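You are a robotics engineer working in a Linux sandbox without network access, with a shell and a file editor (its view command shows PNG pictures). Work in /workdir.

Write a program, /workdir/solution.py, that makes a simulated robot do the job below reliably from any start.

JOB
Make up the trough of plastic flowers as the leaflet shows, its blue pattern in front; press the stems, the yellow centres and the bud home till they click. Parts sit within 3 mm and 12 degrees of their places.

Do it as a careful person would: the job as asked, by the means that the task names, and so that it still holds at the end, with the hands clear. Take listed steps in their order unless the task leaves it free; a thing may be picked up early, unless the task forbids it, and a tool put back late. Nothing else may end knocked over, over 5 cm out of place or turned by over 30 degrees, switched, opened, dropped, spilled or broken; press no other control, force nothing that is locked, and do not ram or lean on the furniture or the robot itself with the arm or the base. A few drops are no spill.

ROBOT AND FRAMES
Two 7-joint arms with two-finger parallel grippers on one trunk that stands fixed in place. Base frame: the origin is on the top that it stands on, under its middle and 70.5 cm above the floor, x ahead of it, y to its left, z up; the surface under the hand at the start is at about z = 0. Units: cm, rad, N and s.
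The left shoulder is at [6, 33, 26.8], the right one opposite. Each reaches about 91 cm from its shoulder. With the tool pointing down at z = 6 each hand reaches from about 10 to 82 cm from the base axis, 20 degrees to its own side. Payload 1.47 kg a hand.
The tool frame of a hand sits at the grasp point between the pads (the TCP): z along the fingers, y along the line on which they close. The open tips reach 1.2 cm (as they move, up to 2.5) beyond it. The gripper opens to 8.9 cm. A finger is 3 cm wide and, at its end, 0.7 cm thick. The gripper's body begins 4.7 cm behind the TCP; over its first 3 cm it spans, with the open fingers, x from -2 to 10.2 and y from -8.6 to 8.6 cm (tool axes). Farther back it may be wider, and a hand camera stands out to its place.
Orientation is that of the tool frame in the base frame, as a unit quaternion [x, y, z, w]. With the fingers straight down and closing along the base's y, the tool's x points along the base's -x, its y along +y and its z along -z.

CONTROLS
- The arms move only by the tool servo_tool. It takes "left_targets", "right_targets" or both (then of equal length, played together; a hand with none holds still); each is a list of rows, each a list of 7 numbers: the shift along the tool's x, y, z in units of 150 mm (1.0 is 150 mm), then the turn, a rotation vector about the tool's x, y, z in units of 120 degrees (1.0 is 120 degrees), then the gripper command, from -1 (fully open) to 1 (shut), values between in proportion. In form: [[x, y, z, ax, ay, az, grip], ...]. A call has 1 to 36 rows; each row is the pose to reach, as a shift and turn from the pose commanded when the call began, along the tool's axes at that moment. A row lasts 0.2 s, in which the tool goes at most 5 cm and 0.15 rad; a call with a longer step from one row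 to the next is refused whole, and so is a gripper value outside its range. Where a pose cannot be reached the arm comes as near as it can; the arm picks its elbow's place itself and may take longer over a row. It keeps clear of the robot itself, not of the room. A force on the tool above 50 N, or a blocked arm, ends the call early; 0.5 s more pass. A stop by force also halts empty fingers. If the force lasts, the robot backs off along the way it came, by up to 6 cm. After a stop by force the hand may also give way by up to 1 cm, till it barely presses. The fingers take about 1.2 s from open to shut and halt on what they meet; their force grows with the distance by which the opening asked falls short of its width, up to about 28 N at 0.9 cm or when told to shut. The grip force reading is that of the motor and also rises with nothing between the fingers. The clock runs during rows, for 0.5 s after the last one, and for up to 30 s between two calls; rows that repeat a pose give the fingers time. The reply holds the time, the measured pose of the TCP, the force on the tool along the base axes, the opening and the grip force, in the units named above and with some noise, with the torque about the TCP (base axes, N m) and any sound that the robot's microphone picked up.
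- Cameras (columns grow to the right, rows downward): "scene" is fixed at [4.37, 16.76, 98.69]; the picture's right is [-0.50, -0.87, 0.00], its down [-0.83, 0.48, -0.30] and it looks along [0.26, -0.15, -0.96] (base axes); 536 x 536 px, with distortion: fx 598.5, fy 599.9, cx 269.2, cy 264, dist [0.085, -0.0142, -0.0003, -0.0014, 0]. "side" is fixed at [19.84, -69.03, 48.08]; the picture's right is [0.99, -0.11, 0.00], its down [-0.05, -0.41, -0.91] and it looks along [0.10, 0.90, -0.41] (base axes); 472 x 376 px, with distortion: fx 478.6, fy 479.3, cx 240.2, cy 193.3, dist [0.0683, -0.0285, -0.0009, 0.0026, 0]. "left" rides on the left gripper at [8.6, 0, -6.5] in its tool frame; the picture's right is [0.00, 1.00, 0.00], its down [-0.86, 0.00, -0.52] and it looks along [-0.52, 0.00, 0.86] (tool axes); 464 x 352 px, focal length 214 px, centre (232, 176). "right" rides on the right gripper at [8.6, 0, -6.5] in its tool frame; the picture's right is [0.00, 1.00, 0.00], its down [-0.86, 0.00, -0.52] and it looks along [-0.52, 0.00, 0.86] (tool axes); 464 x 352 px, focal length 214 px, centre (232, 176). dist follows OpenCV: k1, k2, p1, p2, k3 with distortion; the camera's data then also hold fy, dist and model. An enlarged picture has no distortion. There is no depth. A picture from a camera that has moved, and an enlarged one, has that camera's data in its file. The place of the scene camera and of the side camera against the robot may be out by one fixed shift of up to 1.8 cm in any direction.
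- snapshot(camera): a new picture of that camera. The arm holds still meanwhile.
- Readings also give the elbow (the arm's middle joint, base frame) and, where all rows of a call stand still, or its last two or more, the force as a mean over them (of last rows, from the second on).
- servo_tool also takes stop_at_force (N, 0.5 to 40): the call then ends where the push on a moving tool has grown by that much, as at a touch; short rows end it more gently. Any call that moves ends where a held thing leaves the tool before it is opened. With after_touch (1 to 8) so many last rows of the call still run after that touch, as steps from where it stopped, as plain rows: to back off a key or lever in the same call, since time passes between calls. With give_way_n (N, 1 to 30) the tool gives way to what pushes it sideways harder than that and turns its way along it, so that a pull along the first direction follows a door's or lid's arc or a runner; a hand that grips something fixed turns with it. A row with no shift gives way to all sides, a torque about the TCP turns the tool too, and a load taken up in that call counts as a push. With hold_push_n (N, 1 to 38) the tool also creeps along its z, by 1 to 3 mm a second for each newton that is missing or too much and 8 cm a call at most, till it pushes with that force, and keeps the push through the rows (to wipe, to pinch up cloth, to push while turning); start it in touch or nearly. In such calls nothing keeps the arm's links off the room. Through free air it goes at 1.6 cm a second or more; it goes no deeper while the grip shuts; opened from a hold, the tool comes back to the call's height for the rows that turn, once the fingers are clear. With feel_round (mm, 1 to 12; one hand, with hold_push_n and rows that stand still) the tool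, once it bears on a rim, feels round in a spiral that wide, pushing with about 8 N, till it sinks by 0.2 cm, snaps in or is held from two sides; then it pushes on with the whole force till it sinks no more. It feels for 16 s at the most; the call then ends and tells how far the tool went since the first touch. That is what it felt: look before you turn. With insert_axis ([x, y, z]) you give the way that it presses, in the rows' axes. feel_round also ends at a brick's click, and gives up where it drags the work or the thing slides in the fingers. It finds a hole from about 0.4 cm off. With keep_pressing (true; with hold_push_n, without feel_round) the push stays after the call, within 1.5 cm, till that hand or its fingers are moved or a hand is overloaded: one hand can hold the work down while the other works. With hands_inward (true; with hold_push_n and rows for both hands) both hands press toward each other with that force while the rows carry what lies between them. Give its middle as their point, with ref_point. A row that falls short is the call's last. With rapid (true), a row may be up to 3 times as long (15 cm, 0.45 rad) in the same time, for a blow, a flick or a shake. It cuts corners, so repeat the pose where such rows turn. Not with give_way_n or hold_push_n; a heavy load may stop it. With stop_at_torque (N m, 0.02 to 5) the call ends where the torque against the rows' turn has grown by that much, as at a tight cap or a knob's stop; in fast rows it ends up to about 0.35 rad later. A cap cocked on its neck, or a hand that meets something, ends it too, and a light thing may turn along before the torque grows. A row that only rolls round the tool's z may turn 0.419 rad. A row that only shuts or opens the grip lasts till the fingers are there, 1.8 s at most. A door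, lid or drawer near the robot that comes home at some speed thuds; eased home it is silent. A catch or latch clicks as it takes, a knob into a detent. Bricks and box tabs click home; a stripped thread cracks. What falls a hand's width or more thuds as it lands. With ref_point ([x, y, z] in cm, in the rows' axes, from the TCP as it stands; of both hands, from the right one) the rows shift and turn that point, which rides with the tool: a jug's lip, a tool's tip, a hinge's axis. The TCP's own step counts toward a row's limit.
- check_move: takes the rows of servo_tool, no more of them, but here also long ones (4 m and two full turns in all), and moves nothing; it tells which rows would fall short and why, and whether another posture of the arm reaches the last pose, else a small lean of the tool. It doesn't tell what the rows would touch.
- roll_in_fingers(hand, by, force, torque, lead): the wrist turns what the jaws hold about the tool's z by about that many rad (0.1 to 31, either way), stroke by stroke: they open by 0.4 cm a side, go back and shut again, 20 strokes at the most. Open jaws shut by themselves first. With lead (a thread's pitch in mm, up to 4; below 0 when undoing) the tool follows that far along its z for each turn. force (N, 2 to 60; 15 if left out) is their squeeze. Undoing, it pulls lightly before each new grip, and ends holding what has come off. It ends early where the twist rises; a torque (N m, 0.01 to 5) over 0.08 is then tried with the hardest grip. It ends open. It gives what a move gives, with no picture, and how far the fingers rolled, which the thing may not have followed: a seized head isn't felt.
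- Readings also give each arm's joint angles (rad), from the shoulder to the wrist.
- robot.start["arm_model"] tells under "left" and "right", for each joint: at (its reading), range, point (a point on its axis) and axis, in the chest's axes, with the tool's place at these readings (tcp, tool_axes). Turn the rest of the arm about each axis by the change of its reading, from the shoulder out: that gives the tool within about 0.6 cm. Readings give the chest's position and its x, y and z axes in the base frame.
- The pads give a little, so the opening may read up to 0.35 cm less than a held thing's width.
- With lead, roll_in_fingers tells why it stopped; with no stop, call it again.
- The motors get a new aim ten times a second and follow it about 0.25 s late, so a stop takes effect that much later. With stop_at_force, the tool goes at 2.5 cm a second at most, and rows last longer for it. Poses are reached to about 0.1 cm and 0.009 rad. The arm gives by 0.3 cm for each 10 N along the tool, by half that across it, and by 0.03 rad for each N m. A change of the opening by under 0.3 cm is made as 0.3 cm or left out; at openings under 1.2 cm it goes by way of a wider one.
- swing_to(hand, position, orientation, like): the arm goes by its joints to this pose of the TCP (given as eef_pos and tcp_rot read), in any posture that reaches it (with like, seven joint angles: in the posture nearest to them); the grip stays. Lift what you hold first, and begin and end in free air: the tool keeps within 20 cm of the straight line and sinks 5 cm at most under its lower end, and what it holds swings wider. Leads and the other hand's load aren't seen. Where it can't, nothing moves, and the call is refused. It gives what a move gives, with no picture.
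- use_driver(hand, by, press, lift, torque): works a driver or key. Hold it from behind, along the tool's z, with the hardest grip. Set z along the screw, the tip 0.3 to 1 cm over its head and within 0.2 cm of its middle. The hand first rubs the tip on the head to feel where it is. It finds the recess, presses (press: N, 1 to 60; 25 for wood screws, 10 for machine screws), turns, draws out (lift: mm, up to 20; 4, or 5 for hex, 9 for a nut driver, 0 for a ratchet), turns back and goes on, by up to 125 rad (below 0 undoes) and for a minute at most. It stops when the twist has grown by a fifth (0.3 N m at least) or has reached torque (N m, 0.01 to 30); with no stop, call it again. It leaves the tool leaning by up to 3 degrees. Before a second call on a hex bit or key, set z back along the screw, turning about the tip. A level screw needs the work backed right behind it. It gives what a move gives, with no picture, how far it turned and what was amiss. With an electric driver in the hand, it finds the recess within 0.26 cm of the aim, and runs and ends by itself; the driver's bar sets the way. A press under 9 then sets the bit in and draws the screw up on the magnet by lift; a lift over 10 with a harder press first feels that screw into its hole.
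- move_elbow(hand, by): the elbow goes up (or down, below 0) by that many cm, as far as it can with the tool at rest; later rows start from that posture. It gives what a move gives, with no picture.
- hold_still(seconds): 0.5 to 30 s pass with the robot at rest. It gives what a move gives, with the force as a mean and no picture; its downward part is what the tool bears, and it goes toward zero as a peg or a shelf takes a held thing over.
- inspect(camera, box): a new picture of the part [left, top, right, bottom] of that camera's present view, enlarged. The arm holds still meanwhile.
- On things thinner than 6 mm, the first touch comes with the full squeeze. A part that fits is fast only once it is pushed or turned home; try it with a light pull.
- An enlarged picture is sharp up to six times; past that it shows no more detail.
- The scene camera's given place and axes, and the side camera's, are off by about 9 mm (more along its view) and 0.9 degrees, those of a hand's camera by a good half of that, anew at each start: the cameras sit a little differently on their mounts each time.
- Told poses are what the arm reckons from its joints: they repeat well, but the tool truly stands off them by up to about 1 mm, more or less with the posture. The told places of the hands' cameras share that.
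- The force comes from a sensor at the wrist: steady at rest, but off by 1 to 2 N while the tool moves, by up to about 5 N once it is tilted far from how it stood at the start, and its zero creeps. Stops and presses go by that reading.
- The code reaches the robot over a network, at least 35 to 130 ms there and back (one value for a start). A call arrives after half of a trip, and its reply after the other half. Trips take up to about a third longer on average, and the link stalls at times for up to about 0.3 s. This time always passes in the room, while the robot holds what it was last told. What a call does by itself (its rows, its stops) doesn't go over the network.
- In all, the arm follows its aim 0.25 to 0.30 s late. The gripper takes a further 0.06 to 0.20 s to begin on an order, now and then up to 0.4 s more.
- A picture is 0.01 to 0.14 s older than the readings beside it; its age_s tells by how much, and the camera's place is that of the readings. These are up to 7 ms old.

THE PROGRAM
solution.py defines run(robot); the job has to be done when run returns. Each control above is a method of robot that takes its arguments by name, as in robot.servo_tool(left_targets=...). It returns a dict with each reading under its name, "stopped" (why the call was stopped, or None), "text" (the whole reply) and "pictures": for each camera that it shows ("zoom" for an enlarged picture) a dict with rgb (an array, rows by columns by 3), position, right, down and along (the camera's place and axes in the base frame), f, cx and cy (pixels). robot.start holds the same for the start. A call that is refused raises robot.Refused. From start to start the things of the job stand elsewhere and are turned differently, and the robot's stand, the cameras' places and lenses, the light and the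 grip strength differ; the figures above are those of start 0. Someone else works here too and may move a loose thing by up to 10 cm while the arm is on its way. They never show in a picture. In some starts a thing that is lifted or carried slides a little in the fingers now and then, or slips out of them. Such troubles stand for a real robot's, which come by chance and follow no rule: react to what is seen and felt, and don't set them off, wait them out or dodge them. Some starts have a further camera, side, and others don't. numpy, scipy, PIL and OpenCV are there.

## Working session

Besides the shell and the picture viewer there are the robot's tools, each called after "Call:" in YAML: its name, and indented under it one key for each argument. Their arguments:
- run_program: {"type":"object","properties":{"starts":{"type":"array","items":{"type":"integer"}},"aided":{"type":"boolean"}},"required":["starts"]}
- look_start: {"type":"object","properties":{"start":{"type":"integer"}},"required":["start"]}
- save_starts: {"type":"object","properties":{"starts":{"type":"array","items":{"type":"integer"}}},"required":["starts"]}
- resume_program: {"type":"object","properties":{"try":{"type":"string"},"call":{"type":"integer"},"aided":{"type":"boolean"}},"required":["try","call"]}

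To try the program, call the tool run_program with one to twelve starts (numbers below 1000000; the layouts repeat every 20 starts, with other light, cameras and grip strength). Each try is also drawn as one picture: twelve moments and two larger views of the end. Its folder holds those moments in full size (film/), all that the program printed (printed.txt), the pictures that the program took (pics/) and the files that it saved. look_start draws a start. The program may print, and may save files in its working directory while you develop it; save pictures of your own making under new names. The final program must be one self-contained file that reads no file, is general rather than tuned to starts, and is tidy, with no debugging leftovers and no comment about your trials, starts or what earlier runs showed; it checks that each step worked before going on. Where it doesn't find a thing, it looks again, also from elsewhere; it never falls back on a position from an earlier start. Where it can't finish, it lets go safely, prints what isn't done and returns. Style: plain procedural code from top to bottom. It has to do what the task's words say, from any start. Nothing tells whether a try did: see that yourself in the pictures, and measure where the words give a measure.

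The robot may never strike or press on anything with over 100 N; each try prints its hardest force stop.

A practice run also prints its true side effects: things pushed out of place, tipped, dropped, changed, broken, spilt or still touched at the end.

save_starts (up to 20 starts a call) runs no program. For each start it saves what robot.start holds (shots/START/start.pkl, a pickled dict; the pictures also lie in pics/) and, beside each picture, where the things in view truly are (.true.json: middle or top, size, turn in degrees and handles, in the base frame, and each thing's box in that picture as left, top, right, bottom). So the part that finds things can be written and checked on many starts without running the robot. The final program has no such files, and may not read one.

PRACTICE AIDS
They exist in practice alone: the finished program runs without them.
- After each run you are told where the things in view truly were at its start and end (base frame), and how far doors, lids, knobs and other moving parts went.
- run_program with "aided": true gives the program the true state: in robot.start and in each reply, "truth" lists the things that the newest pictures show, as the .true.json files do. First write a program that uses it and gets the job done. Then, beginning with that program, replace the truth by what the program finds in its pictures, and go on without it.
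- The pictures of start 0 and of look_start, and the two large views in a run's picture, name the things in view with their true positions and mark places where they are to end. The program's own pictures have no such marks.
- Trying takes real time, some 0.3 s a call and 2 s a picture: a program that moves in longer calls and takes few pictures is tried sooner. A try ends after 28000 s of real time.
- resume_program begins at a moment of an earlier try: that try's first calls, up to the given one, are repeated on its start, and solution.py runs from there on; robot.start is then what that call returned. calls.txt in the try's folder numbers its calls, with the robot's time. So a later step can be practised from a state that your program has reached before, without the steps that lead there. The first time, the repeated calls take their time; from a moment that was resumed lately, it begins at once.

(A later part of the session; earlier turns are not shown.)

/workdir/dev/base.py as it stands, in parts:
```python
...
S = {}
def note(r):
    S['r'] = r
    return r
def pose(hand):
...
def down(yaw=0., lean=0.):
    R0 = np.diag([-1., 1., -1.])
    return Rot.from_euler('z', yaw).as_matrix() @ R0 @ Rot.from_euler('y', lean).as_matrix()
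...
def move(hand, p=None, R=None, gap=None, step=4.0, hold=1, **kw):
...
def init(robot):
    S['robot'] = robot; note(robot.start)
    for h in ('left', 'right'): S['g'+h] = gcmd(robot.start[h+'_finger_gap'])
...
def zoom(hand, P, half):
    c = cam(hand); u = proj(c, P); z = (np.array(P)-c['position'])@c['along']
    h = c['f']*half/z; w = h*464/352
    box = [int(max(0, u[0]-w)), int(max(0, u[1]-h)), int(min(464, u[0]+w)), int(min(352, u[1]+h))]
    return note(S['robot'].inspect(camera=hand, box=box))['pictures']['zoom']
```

Call:
run_program:
  starts: [0]
  aided: true

```text
start 0: the program ran to its end; ended at 5 s after 19 calls; force stops 0; side effects: none; picture: runs/004_start0/film.png
truly, at the start (base frame, cm): white flower trough middle [30.5, 8.0, 4.2], turned -90.0 degrees; leaf pair middle [26.8, 32.0, 1.7], turned -34.0 degrees; green calyx middle [17.7, 18.4, 0.6], turned -109.0 degrees; large red petal cup middle [19.7, -15.1, 2.0], turned 63.0 degrees; small red petal cup middle [17.5, -5.8, 1.1], turned -162.0 degrees; leaf pair middle [33.5, 30.5, 1.7], turned -90.0 degrees; green calyx middle [38.6, 14.6, 1.4], turned 44.0 degrees; large pink petal cup middle [33.5, -14.8, 2.0], turned -90.0 degrees; small pink petal cup middle [36.1, -8.1, 1.8], turned -5.0 degrees; leaf pair middle [42.5, 30.5, 1.7], turned -90.0 degrees; green calyx middle [44.1, 20.6, 1.4], turned -63.0 degrees; large orange petal cup middle [43.4, -17.5, 2.0], turned 9.0 degrees; small orange petal cup middle [44.3, -4.6, 1.8], turned 23.0 degrees; short green stem middle [44.0, 10.5, 6.7], turned 0.0 degrees; yellow flower centre middle [16.3, 27.9, 0.8], turned -163.0 degrees; long green stem middle [44.0, 5.5, 9.7], turned 0.0 degrees
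truly, at the end (base frame, cm): white flower trough middle [30.5, 8.0, 4.2], turned -90.0 degrees; leaf pair middle [26.8, 32.0, 1.7], turned -34.0 degrees; green calyx middle [17.7, 18.4, 0.6], turned -109.0 degrees; large red petal cup middle [19.7, -15.1, 2.0], turned 63.0 degrees; small red petal cup middle [17.5, -5.8, 1.1], turned -162.0 degrees; leaf pair middle [33.5, 30.5, 1.7], turned -90.0 degrees; green calyx middle [38.6, 14.6, 1.4], turned 44.0 degrees; large pink petal cup middle [33.5, -14.8, 2.0], turned -90.0 degrees; small pink petal cup middle [36.1, -8.1, 1.8], turned -5.0 degrees; leaf pair middle [42.5, 30.5, 1.7], turned -90.0 degrees; green calyx middle [44.1, 20.6, 1.4], turned -63.0 degrees; large orange petal cup middle [43.4, -17.5, 2.0], turned 9.0 degrees; small orange petal cup middle [44.3, -4.6, 1.8], turned 23.0 degrees; short green stem middle [44.0, 10.5, 6.7], turned 0.0 degrees; yellow flower centre middle [16.3, 27.9, 0.8], turned -163.0 degrees; long green stem middle [44.0, 5.5, 9.7], turned 0.0 degrees
time: 1.7
left_eef_pos: [36.94, 13.01, 35.59]
left_tcp_rot: [0.0, 1.0, 0.0, 0.001]
left_contact_force: [0.0, 0.1, 0.0]
left_torque: [-0.01, 0.01, 0.0]
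left_finger_gap: 8.87
left_grasp_force: 0.1
left_joint angles: [1.065, -0.405, -0.386, 2.037, -0.148, 1.482, -2.421]
left_elbow: [4.29, 40.11, 55.71]
right_eef_pos: [29.97, -25.08, 35.97]
right_tcp_rot: [0.0, 1.0, 0.001, 0.001]
right_contact_force: [0.0, 0.1, 0.2]
right_torque: [-0.01, -0.01, 0.01]
right_finger_gap: 8.87
right_grasp_force: 0.1
right_joint angles: [0.913, -0.831, -0.342, 2.283, -0.251, 1.655, -2.487]
right_elbow: [-3.79, -48.59, 50.19]
right joints allow a turn about the tool's z of: [6.283, -1.92]
chest position: [0.01, -0.01, 26.8]
chest axes: [[1.0, -0.0001, 0.0], [0.0001, 1.0, 0.0], [0.0, 0.0, 1.0]] [] 0.8899121284484863
time: 3.0
left_eef_pos: [42.0, 7.94, 36.02]
left_tcp_rot: [0.0, 1.0, 0.0, 0.0]
left_contact_force: [-0.1, -0.1, 0.1]
left_torque: [0.01, -0.01, 0.0]
left_finger_gap: 8.87
left_grasp_force: 0.2
left_joint angles: [1.082, -0.145, -0.433, 1.805, -0.061, 1.47, -2.482]
left_elbow: [8.22, 33.6, 56.5]
right_eef_pos: [30.0, -25.04, 35.97]
right_tcp_rot: [0.0, 1.0, 0.0, 0.0]
right_contact_force: [-0.1, 0.0, 0.0]
right_torque: [0.01, -0.02, -0.01]
right_finger_gap: 8.87
right_grasp_force: 0.0
right_joint angles: [0.915, -0.829, -0.342, 2.281, -0.251, 1.656, -2.485]
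right_elbow: [-3.81, -48.5, 50.31]
left joints allow a turn about the tool's z of: [0.524, -5.585]
chest position: [0.01, -0.01, 26.8]
chest axes: [[1.0, -0.0001, 0.0], [0.0001, 1.0, 0.0], [0.0, 0.0, 1.0]]
2.013089895248413
7.60660195350647
```

```bash
cd /workdir; cat > dev/mk.py <<'E'
import sys,glob,cv2,numpy as np
# usage: mk.py out cols scale rot files...
out,cols,sc,rot=sys.argv[1],int(sys.argv[2]),float(sys.argv[3]),int(sys.argv[4])
fs=sys.argv[5:]
ims=[]
for f in fs:
    im=cv2.imread(f)
    if rot: im=im[::-1,::-1].copy()
    im=cv2.resize(im,None,fx=sc,fy=sc,interpolation=cv2.INTER_CUBIC if sc>1 else cv2.INTER_AREA)
    cv2.putText(im,f.split('/')[-1][:-4],(3,14),0,0.5,(0,255,255),1)
    ims.append(im)
H=max(i.shape[0] for i in ims);W=max(i.shape[1] for i in ims)
ims=[np.pad(i,((0,H-i.shape[0]),(0,W-i.shape[1]),(0,0))) for i in ims]
while len(ims)%cols: ims.append(ims[0]*0)
cv2.imwrite(out,np.vstack([np.hstack(ims[j:j+cols]) for j in range(0,len(ims),cols)]))
E
python3 dev/mk.py dev/v.png 4 1 1 $(ls runs/004_start0/pics/*zoom.png | sort -r)
```

```text
(no output)
```

View /workdir/dev/v.png

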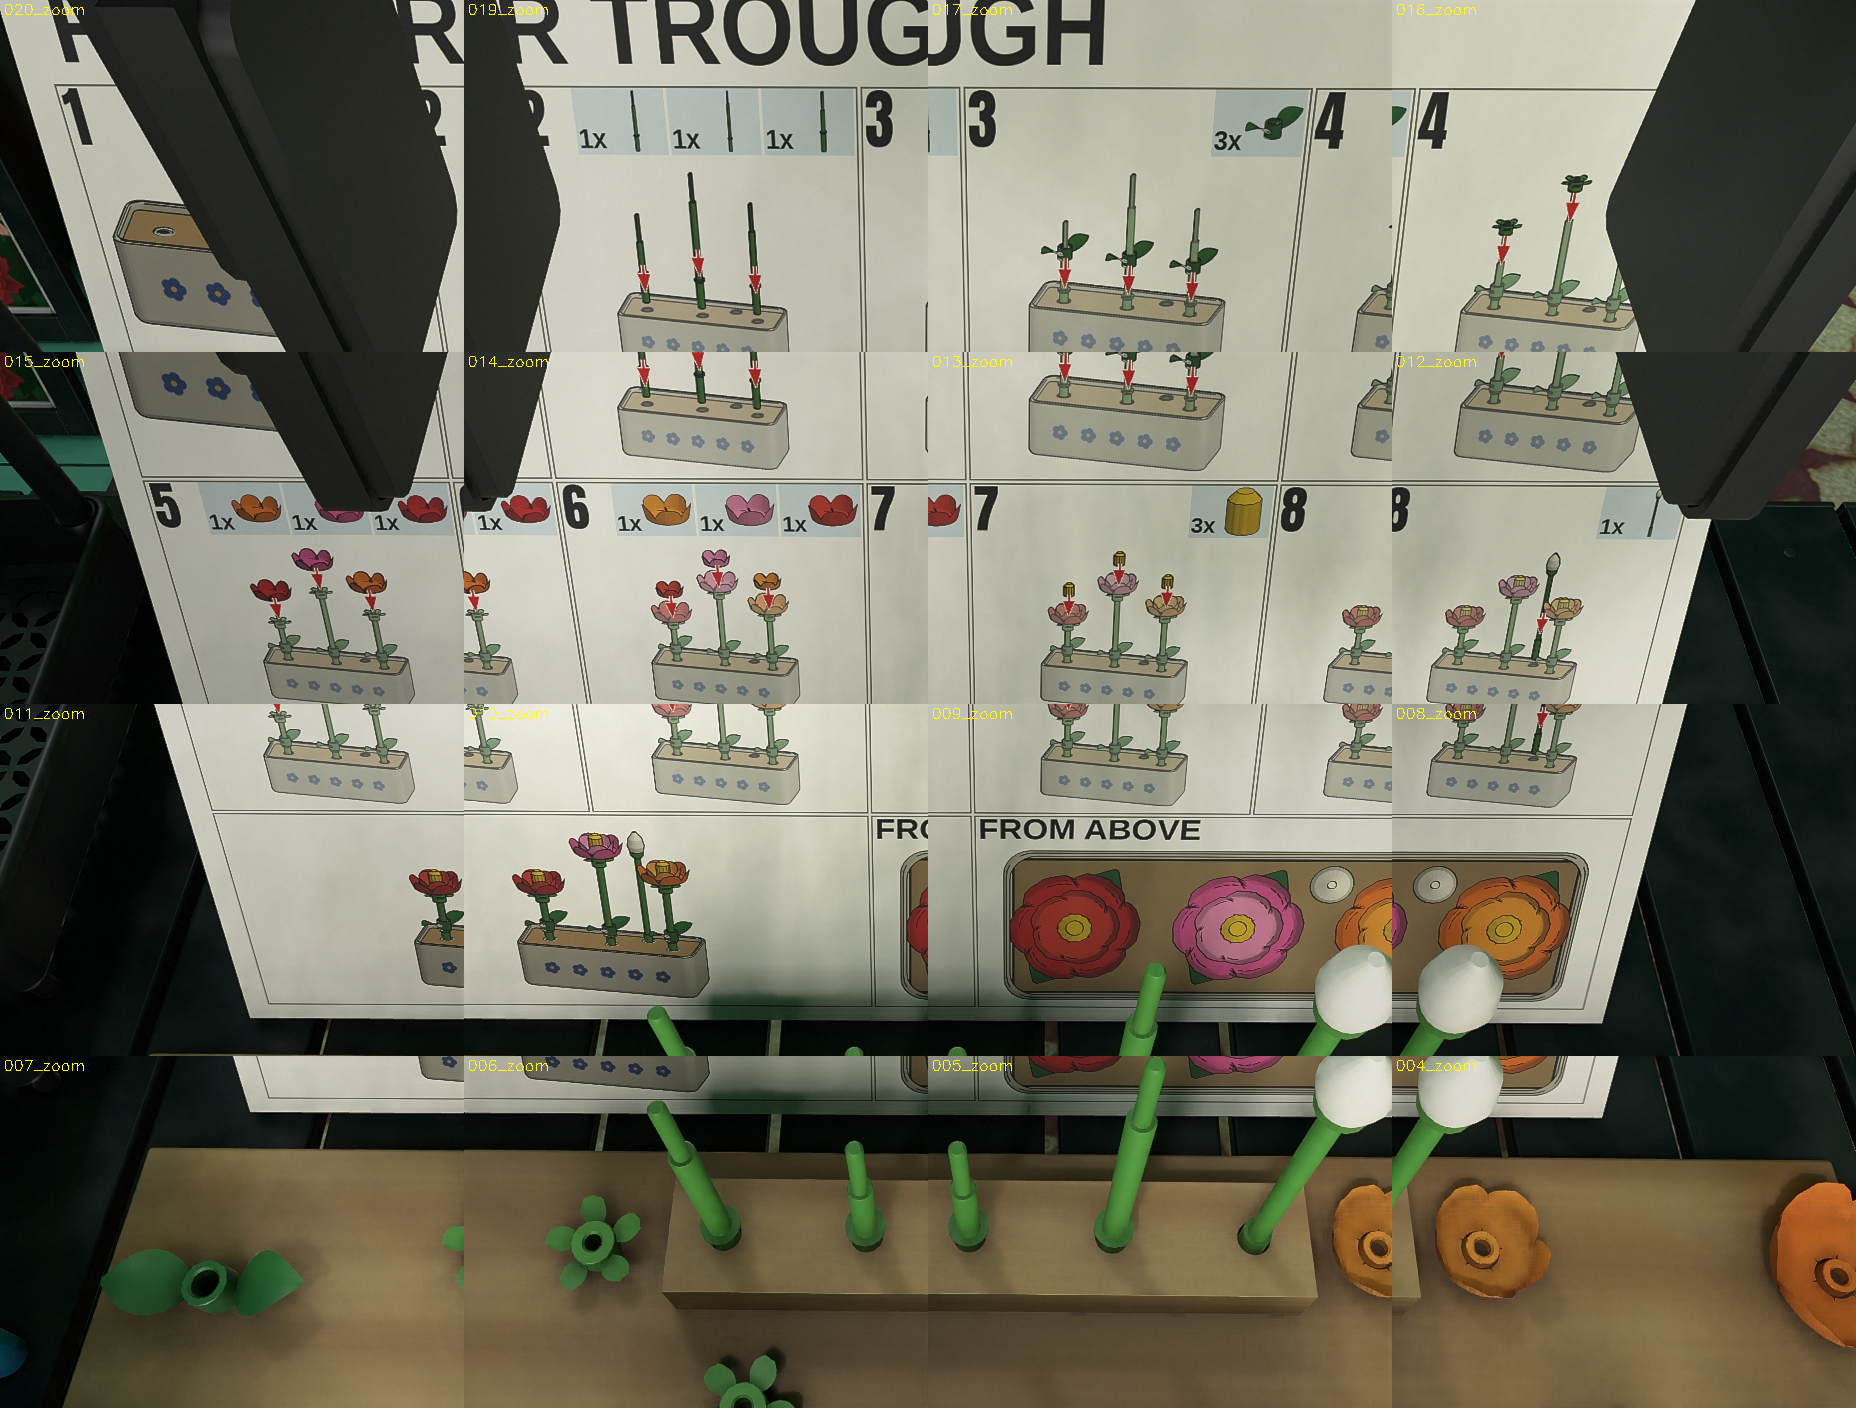

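```bash
cd /workdir; cat > dev/t2.py <<'E'
def camto(hand,C,R,**kw):
    return move(hand,np.array(C)-R@[8.6,0,-6.5],R,**kw)
def run(robot):
    init(robot)
    r=move('right',[30,-25,36])
    r=move('left',[42,8,36],gap=8.9)
    # leaflet details, camera square to the sheet
    r=move('left',[46,4,30],down())
    robot.snapshot(camera='left')
    for y in (100,150,200):
        for x in (130,190,250):
            robot.inspect(camera='left',box=[x,y,x+77,y+58])
    r=move('left',[40,12,32],down())
    for P,h in (([26.8,32,1.7],4),([17.7,18.4,.6],2.5),([16.3,27.9,.8],2.5)):
        r=camto('left',[P[0]+1,P[1],22],down())
        zoom('left',P,h)
        r=move('left',[P[0],P[1],10],down())
        zoom('left',P,h)
        r=move('left',[P[0],P[1],20],down())
    r=move('left',[30,25,30],down())
    r=camto('left',[30.5,8,32],down())
    zoom('left',[30.5,8,7],9)
    zoom('left',[30.5,1,7],4)
    r=move('left',[30,30,30],down())
    for P,h in (([33.5,-14.8,2],4),([36.1,-8.1,1.8],3),([17.5,-5.8,1.1],3),([19.7,-15.1,2],4)):
        r=camto('right',[P[0],P[1]-1,22],down())
        zoom('right',P,h)
        r=move('right',[P[0],P[1]-2,14],down())
        zoom('right',P,h)
    r=move('right',[30,-25,30],down())
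E
cat dev/base.py dev/t2.py > solution.py
```

```text
(no output)
```

Call:
run_program:
  starts: [0]
  aided: true

```text
start 0: the program crashed; ended at 10 s after 16 calls; force stops 0; side effects: none; picture: runs/005_start0/film.png
truly, at the start (base frame, cm): white flower trough middle [30.5, 8.0, 4.2], turned -90.0 degrees; leaf pair middle [26.8, 32.0, 1.7], turned -34.0 degrees; green calyx middle [17.7, 18.4, 0.6], turned -109.0 degrees; large red petal cup middle [19.7, -15.1, 2.0], turned 63.0 degrees; small red petal cup middle [17.5, -5.8, 1.1], turned -162.0 degrees; leaf pair middle [33.5, 30.5, 1.7], turned -90.0 degrees; green calyx middle [38.6, 14.6, 1.4], turned 44.0 degrees; large pink petal cup middle [33.5, -14.8, 2.0], turned -90.0 degrees; small pink petal cup middle [36.1, -8.1, 1.8], turned -5.0 degrees; leaf pair middle [42.5, 30.5, 1.7], turned -90.0 degrees; green calyx middle [44.1, 20.6, 1.4], turned -63.0 degrees; large orange petal cup middle [43.4, -17.5, 2.0], turned 9.0 degrees; small orange petal cup middle [44.3, -4.6, 1.8], turned 23.0 degrees; short green stem middle [44.0, 10.5, 6.7], turned 0.0 degrees; yellow flower centre middle [16.3, 27.9, 0.8], turned -163.0 degrees; long green stem middle [44.0, 5.5, 9.7], turned 0.0 degrees
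truly, at the end (base frame, cm): white flower trough middle [30.5, 8.0, 4.2], turned -90.0 degrees; leaf pair middle [26.8, 32.0, 1.7], turned -34.0 degrees; green calyx middle [17.7, 18.4, 0.6], turned -109.0 degrees; large red petal cup middle [19.7, -15.1, 2.0], turned 63.0 degrees; small red petal cup middle [17.5, -5.8, 1.1], turned -162.0 degrees; leaf pair middle [33.5, 30.5, 1.7], turned -90.0 degrees; green calyx middle [38.6, 14.6, 1.4], turned 44.0 degrees; large pink petal cup middle [33.5, -14.8, 2.0], turned -90.0 degrees; small pink petal cup middle [36.1, -8.1, 1.8], turned -5.0 degrees; leaf pair middle [42.5, 30.5, 1.7], turned -90.0 degrees; green calyx middle [44.1, 20.6, 1.4], turned -63.0 degrees; large orange petal cup middle [43.4, -17.5, 2.0], turned 9.0 degrees; small orange petal cup middle [44.3, -4.6, 1.8], turned 23.0 degrees; short green stem middle [44.0, 10.5, 6.7], turned 0.0 degrees; yellow flower centre middle [16.3, 27.9, 0.8], turned -163.0 degrees; long green stem middle [44.0, 5.5, 9.7], turned 0.0 degrees
Traceback (most recent call last):
  File "solution.py", line 58, in run
    r=move('left',[P[0],P[1],10],down())
  File "solution.py", line 17, in move
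    p0, R0 = pose(hand)
             ~~~~^^^^^^
  File "solution.py", line 10, in pose
    return np.array(r[hand+'_eef_pos'], float), Rot.from_quat(r[hand+'_tcp_rot']).as_matrix()
                    ~^^^^^^^^^^^^^^^^^
KeyError: 'left_eef_pos'
```

Call:
look_start:
  start: 15

```text
time: 0.0
left_eef_pos: [34.2, 19.14, 37.34]
left_tcp_rot: [0.0, 1.0, 0.0, -0.001]
left_contact_force: [0.0, 0.0, 0.0]
left_torque: [0.0, 0.0, 0.0]
left_finger_gap: 8.88
left_grasp_force: 0.0
left_joint angles: [1.189, -0.641, -0.483, 2.108, -0.281, 1.616, -2.363]
left_elbow: [3.09, 46.71, 53.11]
right_eef_pos: [37.74, -10.55, 37.13]
right_tcp_rot: [0.0, 1.0, 0.0, 0.0]
right_contact_force: [0.0, 0.0, 0.0]
right_torque: [0.0, 0.0, 0.0]
right_finger_gap: 8.88
right_grasp_force: 0.1
right_joint angles: [0.922, -0.304, -0.251, 1.93, -0.075, 1.506, -2.454]
right_elbow: [4.69, -36.9, 56.29]
chest position: [-0.01, -0.0, 26.79]
chest axes: [[1.0, 0.0, 0.0], [0.0, 1.0, 0.0], [0.0, 0.0, 1.0]]
pictures: runs/006_start15/pics/000_scene.png, runs/006_start15/pics/000_right.png, runs/006_start15/pics/000_left.png, runs/006_start15/pics/000_side.png
```

```bash
cd /workdir; python3 - <<'E'
s=open('dev/base.py').read()
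s=s.replace("""    S['r'] = r
    return r""","""    if 'left_eef_pos' in r: S['r'] = r
    return r""")
open('dev/base.py','w').write(s)
E
cat dev/base.py dev/t2.py > solution.py
```

```text
(no output)
```

Call:
run_program:
  starts: [0]
  aided: true

```text
start 0: the program ran to its end; ended at 45 s after 51 calls; force stops 0; side effects: none; picture: runs/007_start0/film.png
truly, at the start (base frame, cm): white flower trough middle [30.5, 8.0, 4.2], turned -90.0 degrees; leaf pair middle [26.8, 32.0, 1.7], turned -34.0 degrees; green calyx middle [17.7, 18.4, 0.6], turned -109.0 degrees; large red petal cup middle [19.7, -15.1, 2.0], turned 63.0 degrees; small red petal cup middle [17.5, -5.8, 1.1], turned -162.0 degrees; leaf pair middle [33.5, 30.5, 1.7], turned -90.0 degrees; green calyx middle [38.6, 14.6, 1.4], turned 44.0 degrees; large pink petal cup middle [33.5, -14.8, 2.0], turned -90.0 degrees; small pink petal cup middle [36.1, -8.1, 1.8], turned -5.0 degrees; leaf pair middle [42.5, 30.5, 1.7], turned -90.0 degrees; green calyx middle [44.1, 20.6, 1.4], turned -63.0 degrees; large orange petal cup middle [43.4, -17.5, 2.0], turned 9.0 degrees; small orange petal cup middle [44.3, -4.6, 1.8], turned 23.0 degrees; short green stem middle [44.0, 10.5, 6.7], turned 0.0 degrees; yellow flower centre middle [16.3, 27.9, 0.8], turned -163.0 degrees; long green stem middle [44.0, 5.5, 9.7], turned 0.0 degrees
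truly, at the end (base frame, cm): white flower trough middle [30.5, 8.0, 4.2], turned -90.0 degrees; leaf pair middle [26.8, 32.0, 1.7], turned -34.0 degrees; green calyx middle [17.7, 18.4, 0.6], turned -109.0 degrees; large red petal cup middle [19.7, -15.1, 2.0], turned 63.0 degrees; small red petal cup middle [17.5, -5.8, 1.1], turned -162.0 degrees; leaf pair middle [33.5, 30.5, 1.7], turned -90.0 degrees; green calyx middle [38.6, 14.6, 1.4], turned 44.0 degrees; large pink petal cup middle [33.5, -14.8, 2.0], turned -90.0 degrees; small pink petal cup middle [36.1, -8.1, 1.8], turned -5.0 degrees; leaf pair middle [42.5, 30.5, 1.7], turned -90.0 degrees; green calyx middle [44.1, 20.6, 1.4], turned -63.0 degrees; large orange petal cup middle [43.4, -17.5, 2.0], turned 9.0 degrees; small orange petal cup middle [44.3, -4.6, 1.8], turned 23.0 degrees; short green stem middle [44.0, 10.5, 6.7], turned 0.0 degrees; yellow flower centre middle [16.3, 27.9, 0.8], turned -163.0 degrees; long green stem middle [44.0, 5.5, 9.7], turned 0.0 degrees
```

View /workdir/runs/006_start15/pics/000_scene.png

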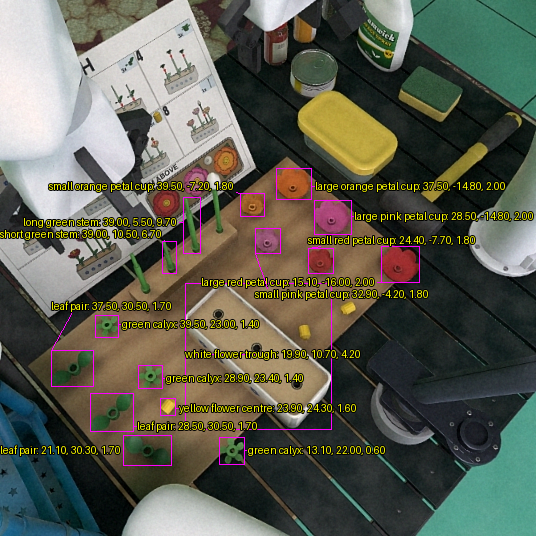

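```bash
cd /workdir; ls runs/007_start0/pics/*zoom.png | wc -l; python3 dev/mk.py dev/v.png 3 1.3 1 $(ls runs/007_start0/pics/*zoom.png | head -9| sort -r); python3 dev/mk.py dev/v2.png 4 1 0 $(ls runs/007_start0/pics/*zoom.png | tail -n +10)
```

```text
25
```

View /workdir/dev/v.png

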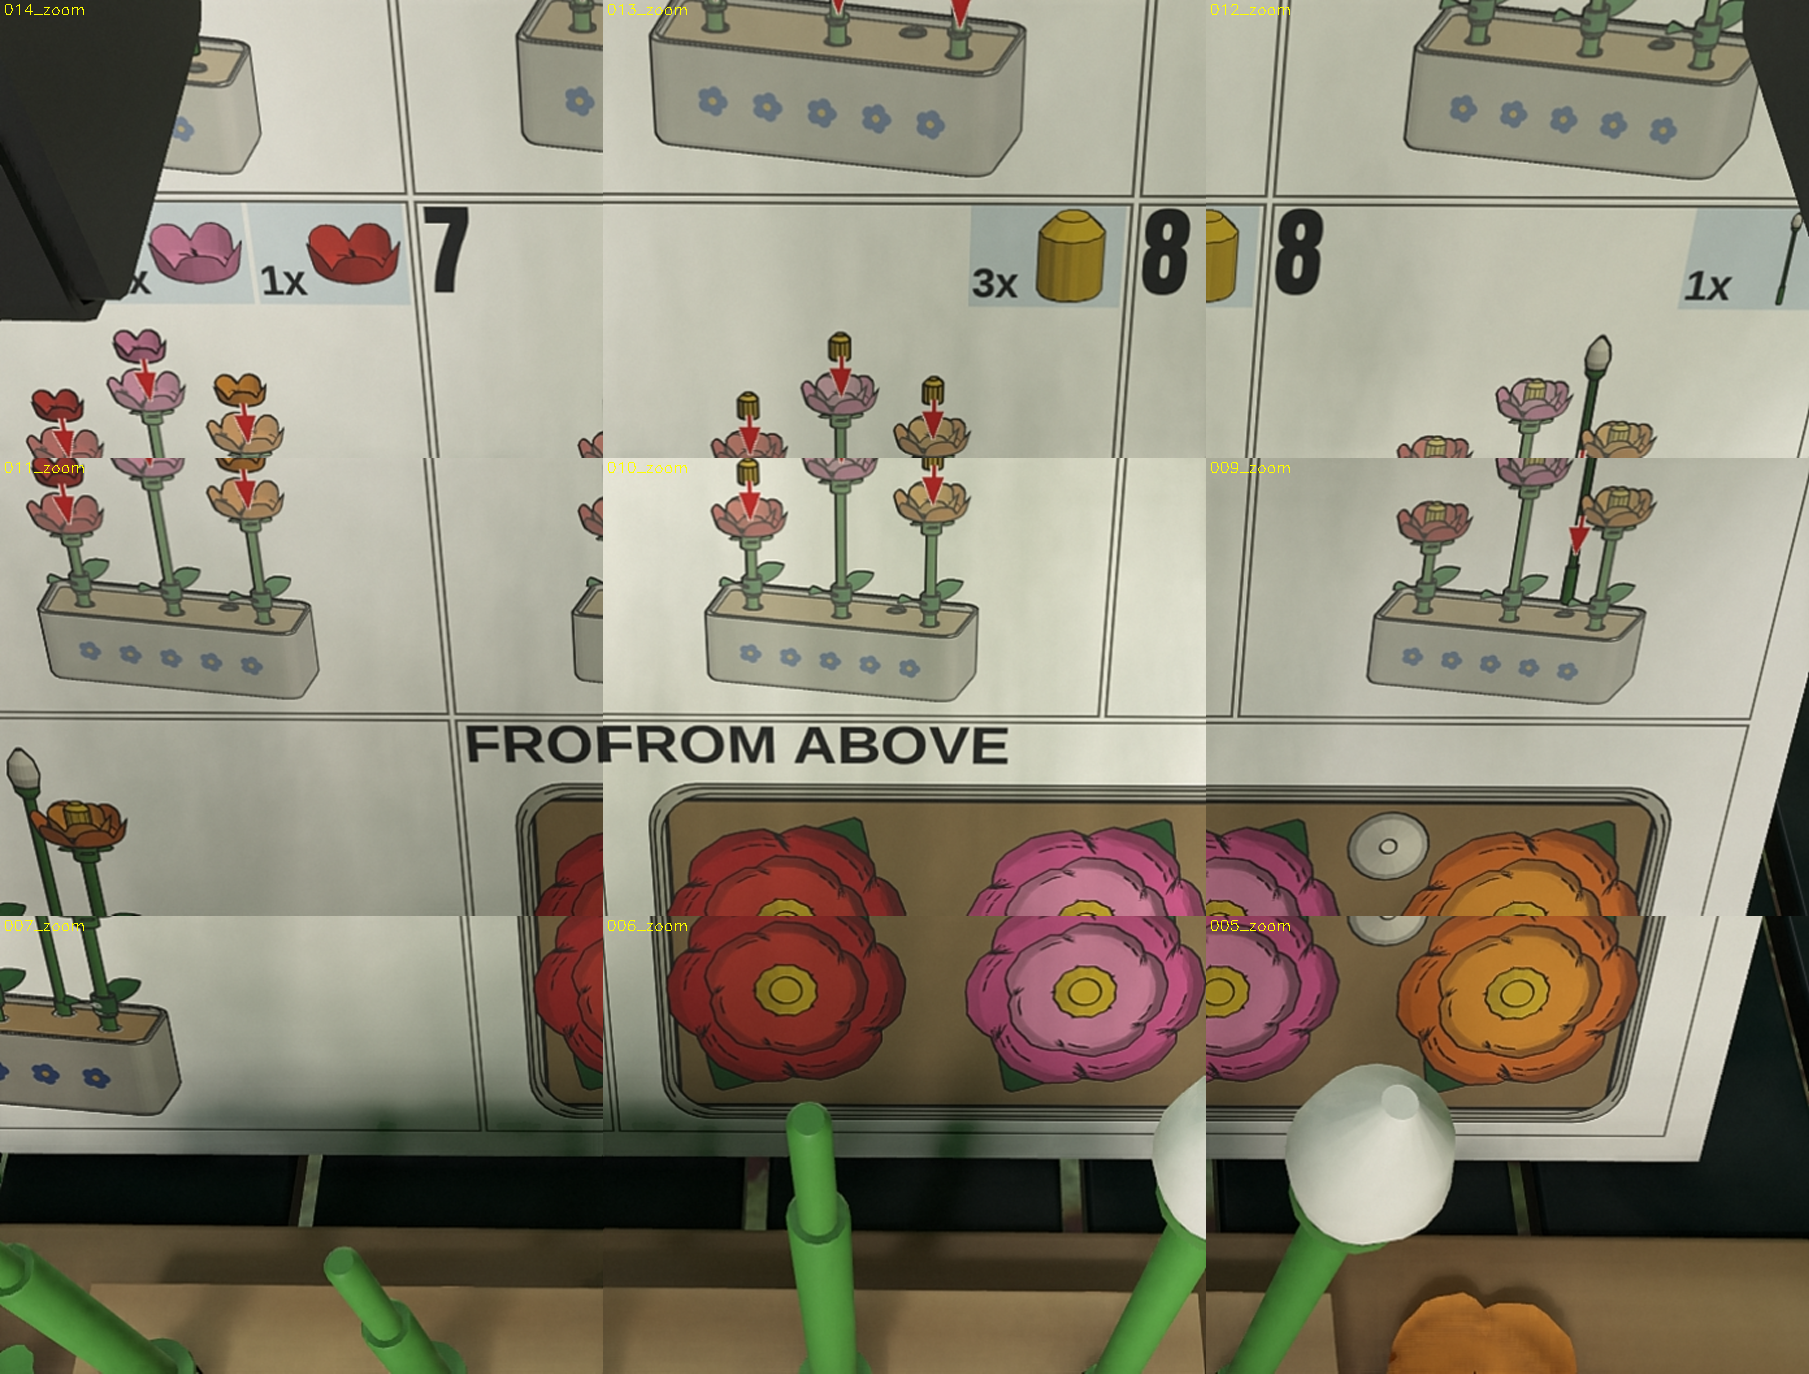

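View /workdir/dev/v2.png

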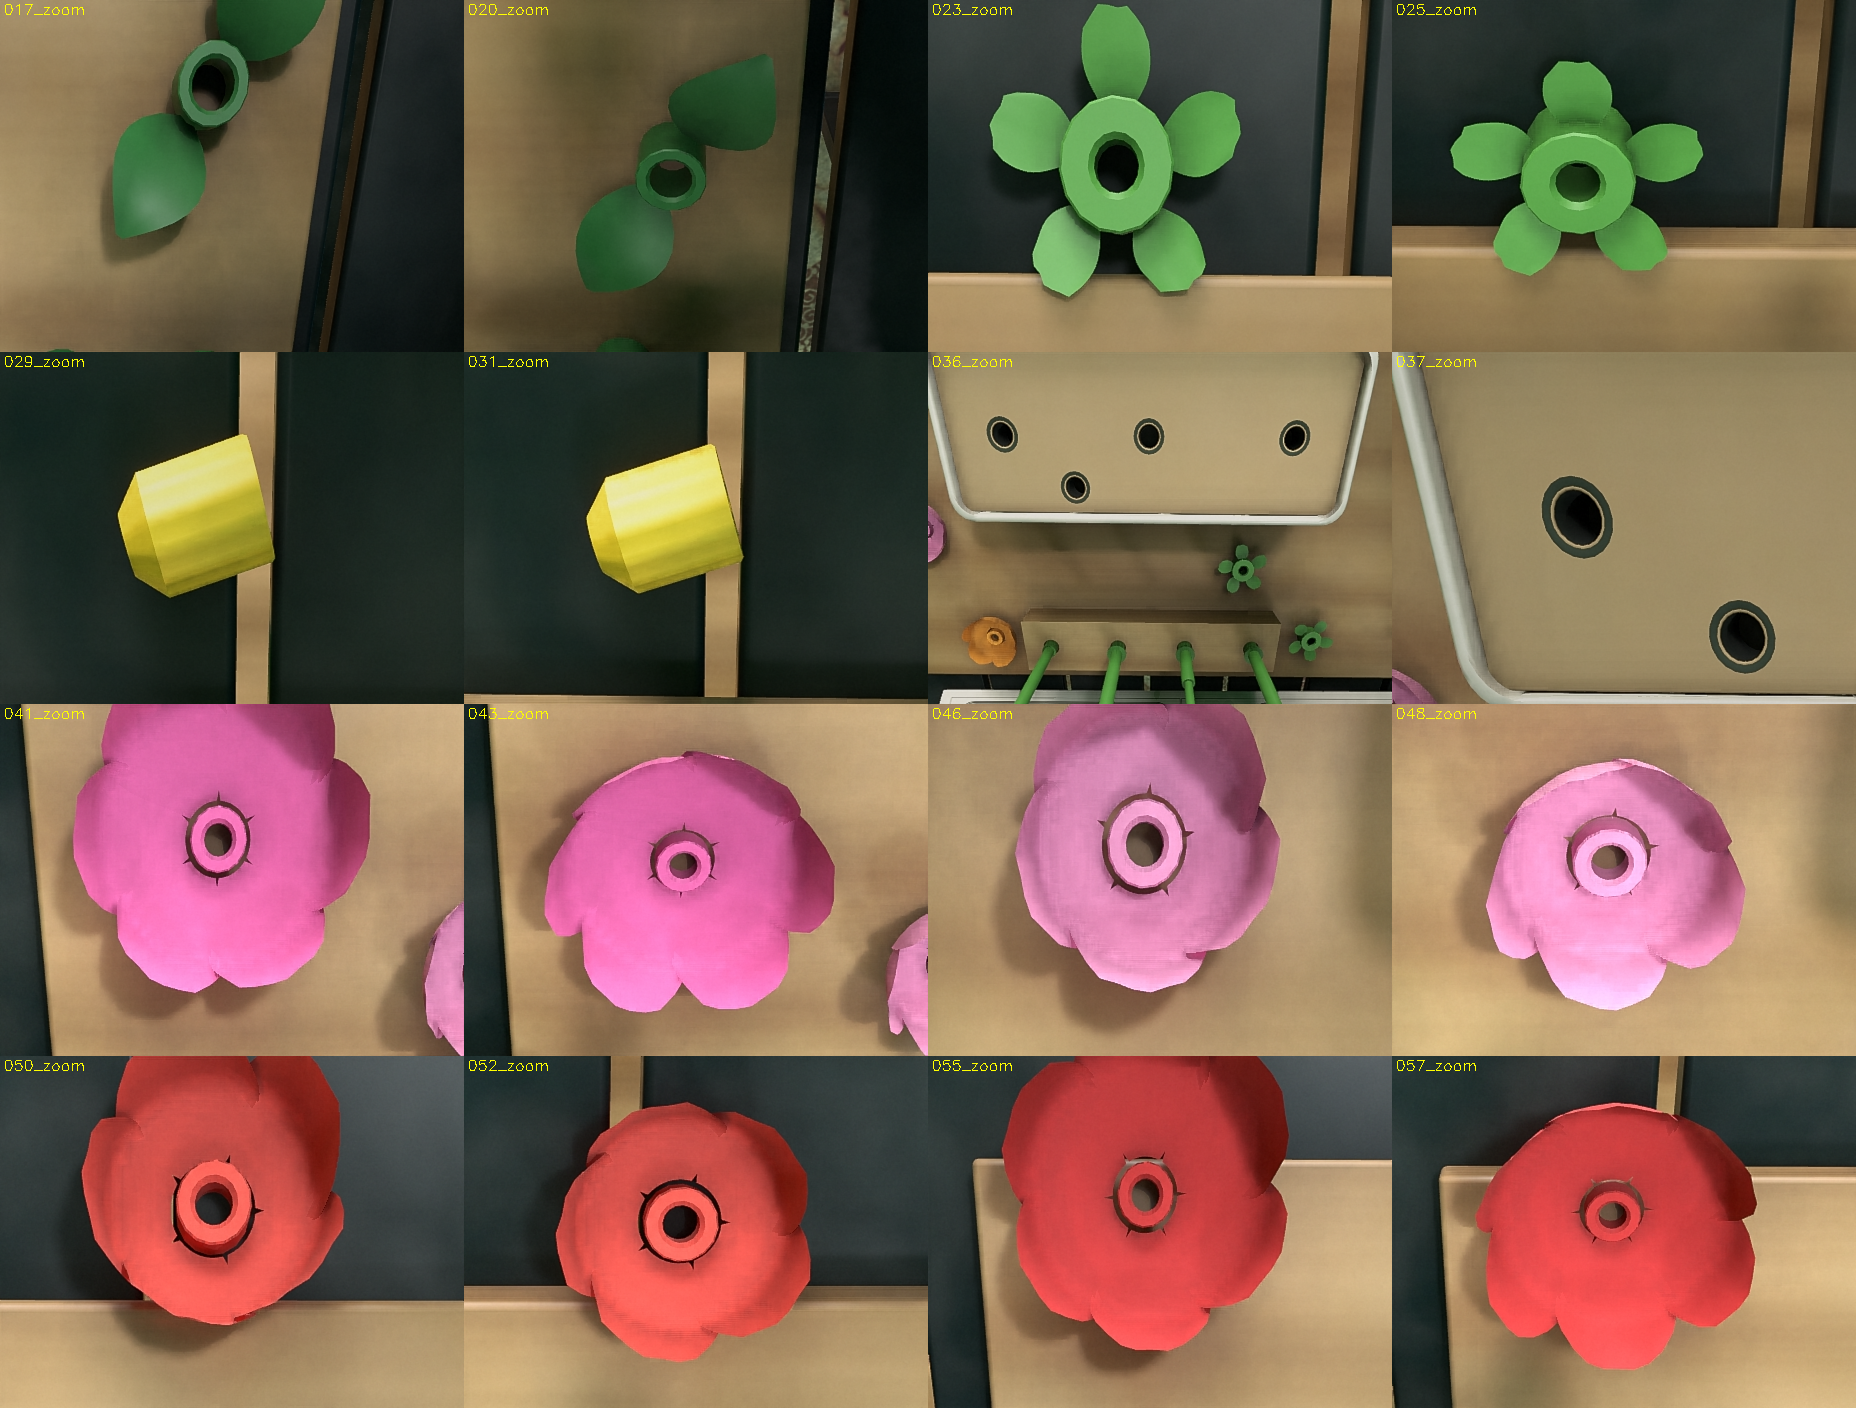

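```bash
cd /workdir; cat > dev/c0.py <<'E'
import pickle,numpy as np
from scipy.spatial.transform import Rotation as Rot
np.set_printoptions(precision=4,suppress=True,linewidth=200)
for i in range(20):
    s=pickle.load(open(f'shots/{i}/start.pkl','rb'))
    for h in ('left','right'):
        p=s['pictures'][h]; R=Rot.from_quat(s[h+'_tcp_rot']).as_matrix()
        m=s['arm_model'][h]; R2=np.array(m['tool_axes']).T
        print(i,h,p['rgb'].shape,p['f'],p['cx'],p['cy'],p.get('dist'),R2.T@(p['position']-s[h+'_eef_pos']),R2.T@p['along'],m['point'][0],p['rgb'].mean((0,1)).round())
E
python3 dev/c0.py; cat runs/007_start0/pics/017_zoom.json; python3 dev/mk.py dev/v.png 5 0.8 0 $(for i in 0 1 2 3 4 5 6 7 8 9 10 11 12 13 14 15 16 17 18 19; do echo shots/$i/pics/000_side.png; done)
```

```text
0 left (352, 464, 3) 213.5 232.0 176.0 None [ 8.6628 -0.0694 -6.5895] [-0.5178 -0.0011  0.8556] [6.0, 33.0, 0.0] [105. 106.  87.]
0 right (352, 464, 3) 213.5 232.0 176.0 None [ 8.6249  0.0709 -6.4569] [-0.5177 -0.001   0.8555] [6.0, -33.0, 0.0] [119. 119.  97.]
1 left (352, 464, 3) 213.5 232.0 176.0 None [ 8.6887 -0.012  -6.5517] [-0.5174 -0.0012  0.8557] [6.0, 33.0, 0.0] [ 50.  96. 109.]
1 right (352, 464, 3) 213.5 232.0 176.0 None [ 8.5406  0.0445 -6.4691] [-0.5172 -0.0012  0.8558] [6.0, -33.0, 0.0] [102. 102.  85.]
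2 left (352, 464, 3) 213.5 232.0 176.0 None [ 8.5607 -0.007  -6.5691] [-0.5182  0.001   0.8553] [6.0, 33.0, 0.0] [104. 118. 112.]
2 right (352, 464, 3) 213.5 232.0 176.0 None [ 8.7193  0.0322 -6.4509] [-0.5181  0.0011  0.8554] [6.0, -33.0, 0.0] [123. 128. 109.]
3 left (352, 464, 3) 213.5 232.0 176.0 None [ 8.5926 -0.0488 -6.5566] [-0.5159 -0.0002  0.8566] [6.0, 33.0, 0.0] [86. 97. 93.]
3 right (352, 464, 3) 213.5 232.0 176.0 None [ 8.6474  0.0511 -6.4534] [-0.5159 -0.0005  0.8566] [6.0, -33.0, 0.0] [100.  99.  86.]
4 left (352, 464, 3) 213.5 232.0 176.0 None [ 8.614  -0.076  -6.5548] [-0.5175  0.0015  0.8557] [6.0, 33.0, 0.0] [113. 124. 114.]
4 right (352, 464, 3) 213.5 232.0 176.0 None [ 8.6452  0.0529 -6.4532] [-0.5179  0.0016  0.8555] [6.0, -33.0, 0.0] [115. 119.  97.]
5 left (352, 464, 3) 213.5 232.0 176.0 None [ 8.6206 -0.0426 -6.5791] [-0.5175  0.0007  0.8557] [6.0, 33.0, 0.0] [107. 108.  98.]
5 right (352, 464, 3) 213.5 232.0 176.0 None [ 8.6513  0.0937 -6.4483] [-0.5174  0.0009  0.8558] [6.0, -33.0, 0.0] [91. 94. 80.]
6 left (352, 464, 3) 213.5 232.0 176.0 None [ 8.5906 -0.0652 -6.5883] [-0.5177  0.0002  0.8555] [6.0, 33.0, 0.0] [ 84. 121. 127.]
6 right (352, 464, 3) 213.5 232.0 176.0 None [ 8.6734  0.0957 -6.4456] [-0.518   0.0003  0.8553] [6.0, -33.0, 0.0] [104. 100.  82.]
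7 left (352, 464, 3) 213.5 232.0 176.0 None [ 8.5937  0.0283 -6.5215] [-0.516  -0.0008  0.8566] [6.0, 33.0, 0.0] [115. 120. 110.]
7 right (352, 464, 3) 213.5 232.0 176.0 None [ 8.6981 -0.0341 -6.4526] [-0.5161 -0.0005  0.8565] [6.0, -33.0, 0.0] [117. 120.  98.]
8 left (352, 464, 3) 213.5 232.0 176.0 None [ 8.642  -0.0668 -6.5574] [-0.5154  0.      0.857 ] [6.0, 33.0, 0.0] [96. 94. 84.]
8 right (352, 464, 3) 213.5 232.0 176.0 None [ 8.6134  0.0874 -6.4588] [-0.5155 -0.0003  0.8569] [6.0, -33.0, 0.0] [97. 98. 85.]
9 left (352, 464, 3) 213.5 232.0 176.0 None [ 8.6888  0.015  -6.5648] [-0.5172 -0.001   0.8559] [6.0, 33.0, 0.0] [84. 91. 81.]
9 right (352, 464, 3) 213.5 232.0 176.0 None [ 8.5174 -0.0253 -6.4634] [-0.5172 -0.0007  0.8558] [6.0, -33.0, 0.0] [106. 107.  90.]
10 left (352, 464, 3) 213.5 232.0 176.0 None [ 8.6546 -0.0278 -6.554 ] [-0.5166 -0.0008  0.8562] [6.0, 33.0, 0.0] [105. 110.  98.]
10 right (352, 464, 3) 213.5 232.0 176.0 None [ 8.5894  0.0652 -6.4508] [-0.5166 -0.0009  0.8563] [6.0, -33.0, 0.0] [127. 128. 109.]
11 left (352, 464, 3) 213.5 232.0 176.0 None [ 8.5809 -0.0663 -6.6049] [-0.5171  0.0001  0.8559] [6.0, 33.0, 0.0] [ 95. 105. 100.]
11 right (352, 464, 3) 213.5 232.0 176.0 None [ 8.7326  0.065  -6.4465] [-0.5169  0.0003  0.856 ] [6.0, -33.0, 0.0] [116. 108.  87.]
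12 left (352, 464, 3) 213.5 232.0 176.0 None [ 8.661  -0.0657 -6.5523] [-0.5176 -0.0008  0.8556] [6.0, 33.0, 0.0] [111. 113. 101.]
12 right (352, 464, 3) 213.5 232.0 176.0 None [ 8.6206  0.0865 -6.4491] [-0.5178 -0.0007  0.8555] [6.0, -33.0, 0.0] [105. 101.  82.]
13 left (352, 464, 3) 213.5 232.0 176.0 None [ 8.6     0.0505 -6.57  ] [-0.5185  0.001   0.8551] [6.0, 33.0, 0.0] [82. 88. 81.]
13 right (352, 464, 3) 213.5 232.0 176.0 None [ 8.6571 -0.0803 -6.4572] [-0.5186  0.0011  0.8551] [6.0, -33.0, 0.0] [92. 93. 80.]
14 left (352, 464, 3) 213.5 232.0 176.0 None [ 8.6896  0.002  -6.5339] [-0.5163 -0.0003  0.8564] [6.0, 33.0, 0.0] [105. 113. 107.]
14 right (352, 464, 3) 213.5 232.0 176.0 None [ 8.5574  0.0283 -6.4534] [-0.5161  0.0001  0.8566] [6.0, -33.0, 0.0] [90. 96. 85.]
15 left (352, 464, 3) 213.5 232.0 176.0 None [ 8.6859  0.0296 -6.5122] [-0.5177  0.0007  0.8555] [6.0, 33.0, 0.0] [110. 115. 101.]
15 right (352, 464, 3) 213.5 232.0 176.0 None [ 8.5974 -0.0711 -6.4434] [-0.5177  0.0008  0.8556] [6.0, -33.0, 0.0] [83. 90. 76.]
16 left (352, 464, 3) 213.5 232.0 176.0 None [ 8.6807  0.0033 -6.5491] [-0.5166  0.      0.8562] [6.0, 33.0, 0.0] [ 90. 103.  99.]
16 right (352, 464, 3) 213.5 232.0 176.0 None [ 8.5636  0.0153 -6.4386] [-0.5162  0.0003  0.8565] [6.0, -33.0, 0.0] [98. 99. 84.]
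17 left (352, 464, 3) 213.5 232.0 176.0 None [ 8.6772 -0.0275 -6.5704] [-0.5165 -0.0001  0.8563] [6.0, 33.0, 0.0] [100. 104.  92.]
17 right (352, 464, 3) 213.5 232.0 176.0 None [ 8.5594  0.0538 -6.4808] [-0.5167 -0.0008  0.8563] [6.0, -33.0, 0.0] [110. 116.  99.]
18 left (352, 464, 3) 213.5 232.0 176.0 None [ 8.6763  0.0176 -6.5274] [-0.517   0.0008  0.8559] [6.0, 33.0, 0.0] [121. 138. 132.]
18 right (352, 464, 3) 213.5 232.0 176.0 None [ 8.5807 -0.0376 -6.4891] [-0.517   0.0008  0.856 ] [6.0, -33.0, 0.0] [135. 135. 109.]
19 left (352, 464, 3) 213.5 232.0 176.0 None [ 8.5965 -0.0144 -6.5414] [-0.5176  0.0023  0.8556] [6.0, 33.0, 0.0] [107. 111. 105.]
19 right (352, 464, 3) 213.5 232.0 176.0 None [ 8.7123  0.0389 -6.4635] [-0.5172  0.0018  0.8558] [6.0, -33.0, 0.0] [ 93. 101.  91.]
{"position": [28.63, 27.98, 25.49], "right": [-0.0004, 1.0, -0.0033], "down": [0.8567, 0.0021, 0.5159], "along": [0.516, -0.0027, -0.8567], "f": 846.5, "cx": 59.5, "cy": 698.0, "age_s": 0.038}
```

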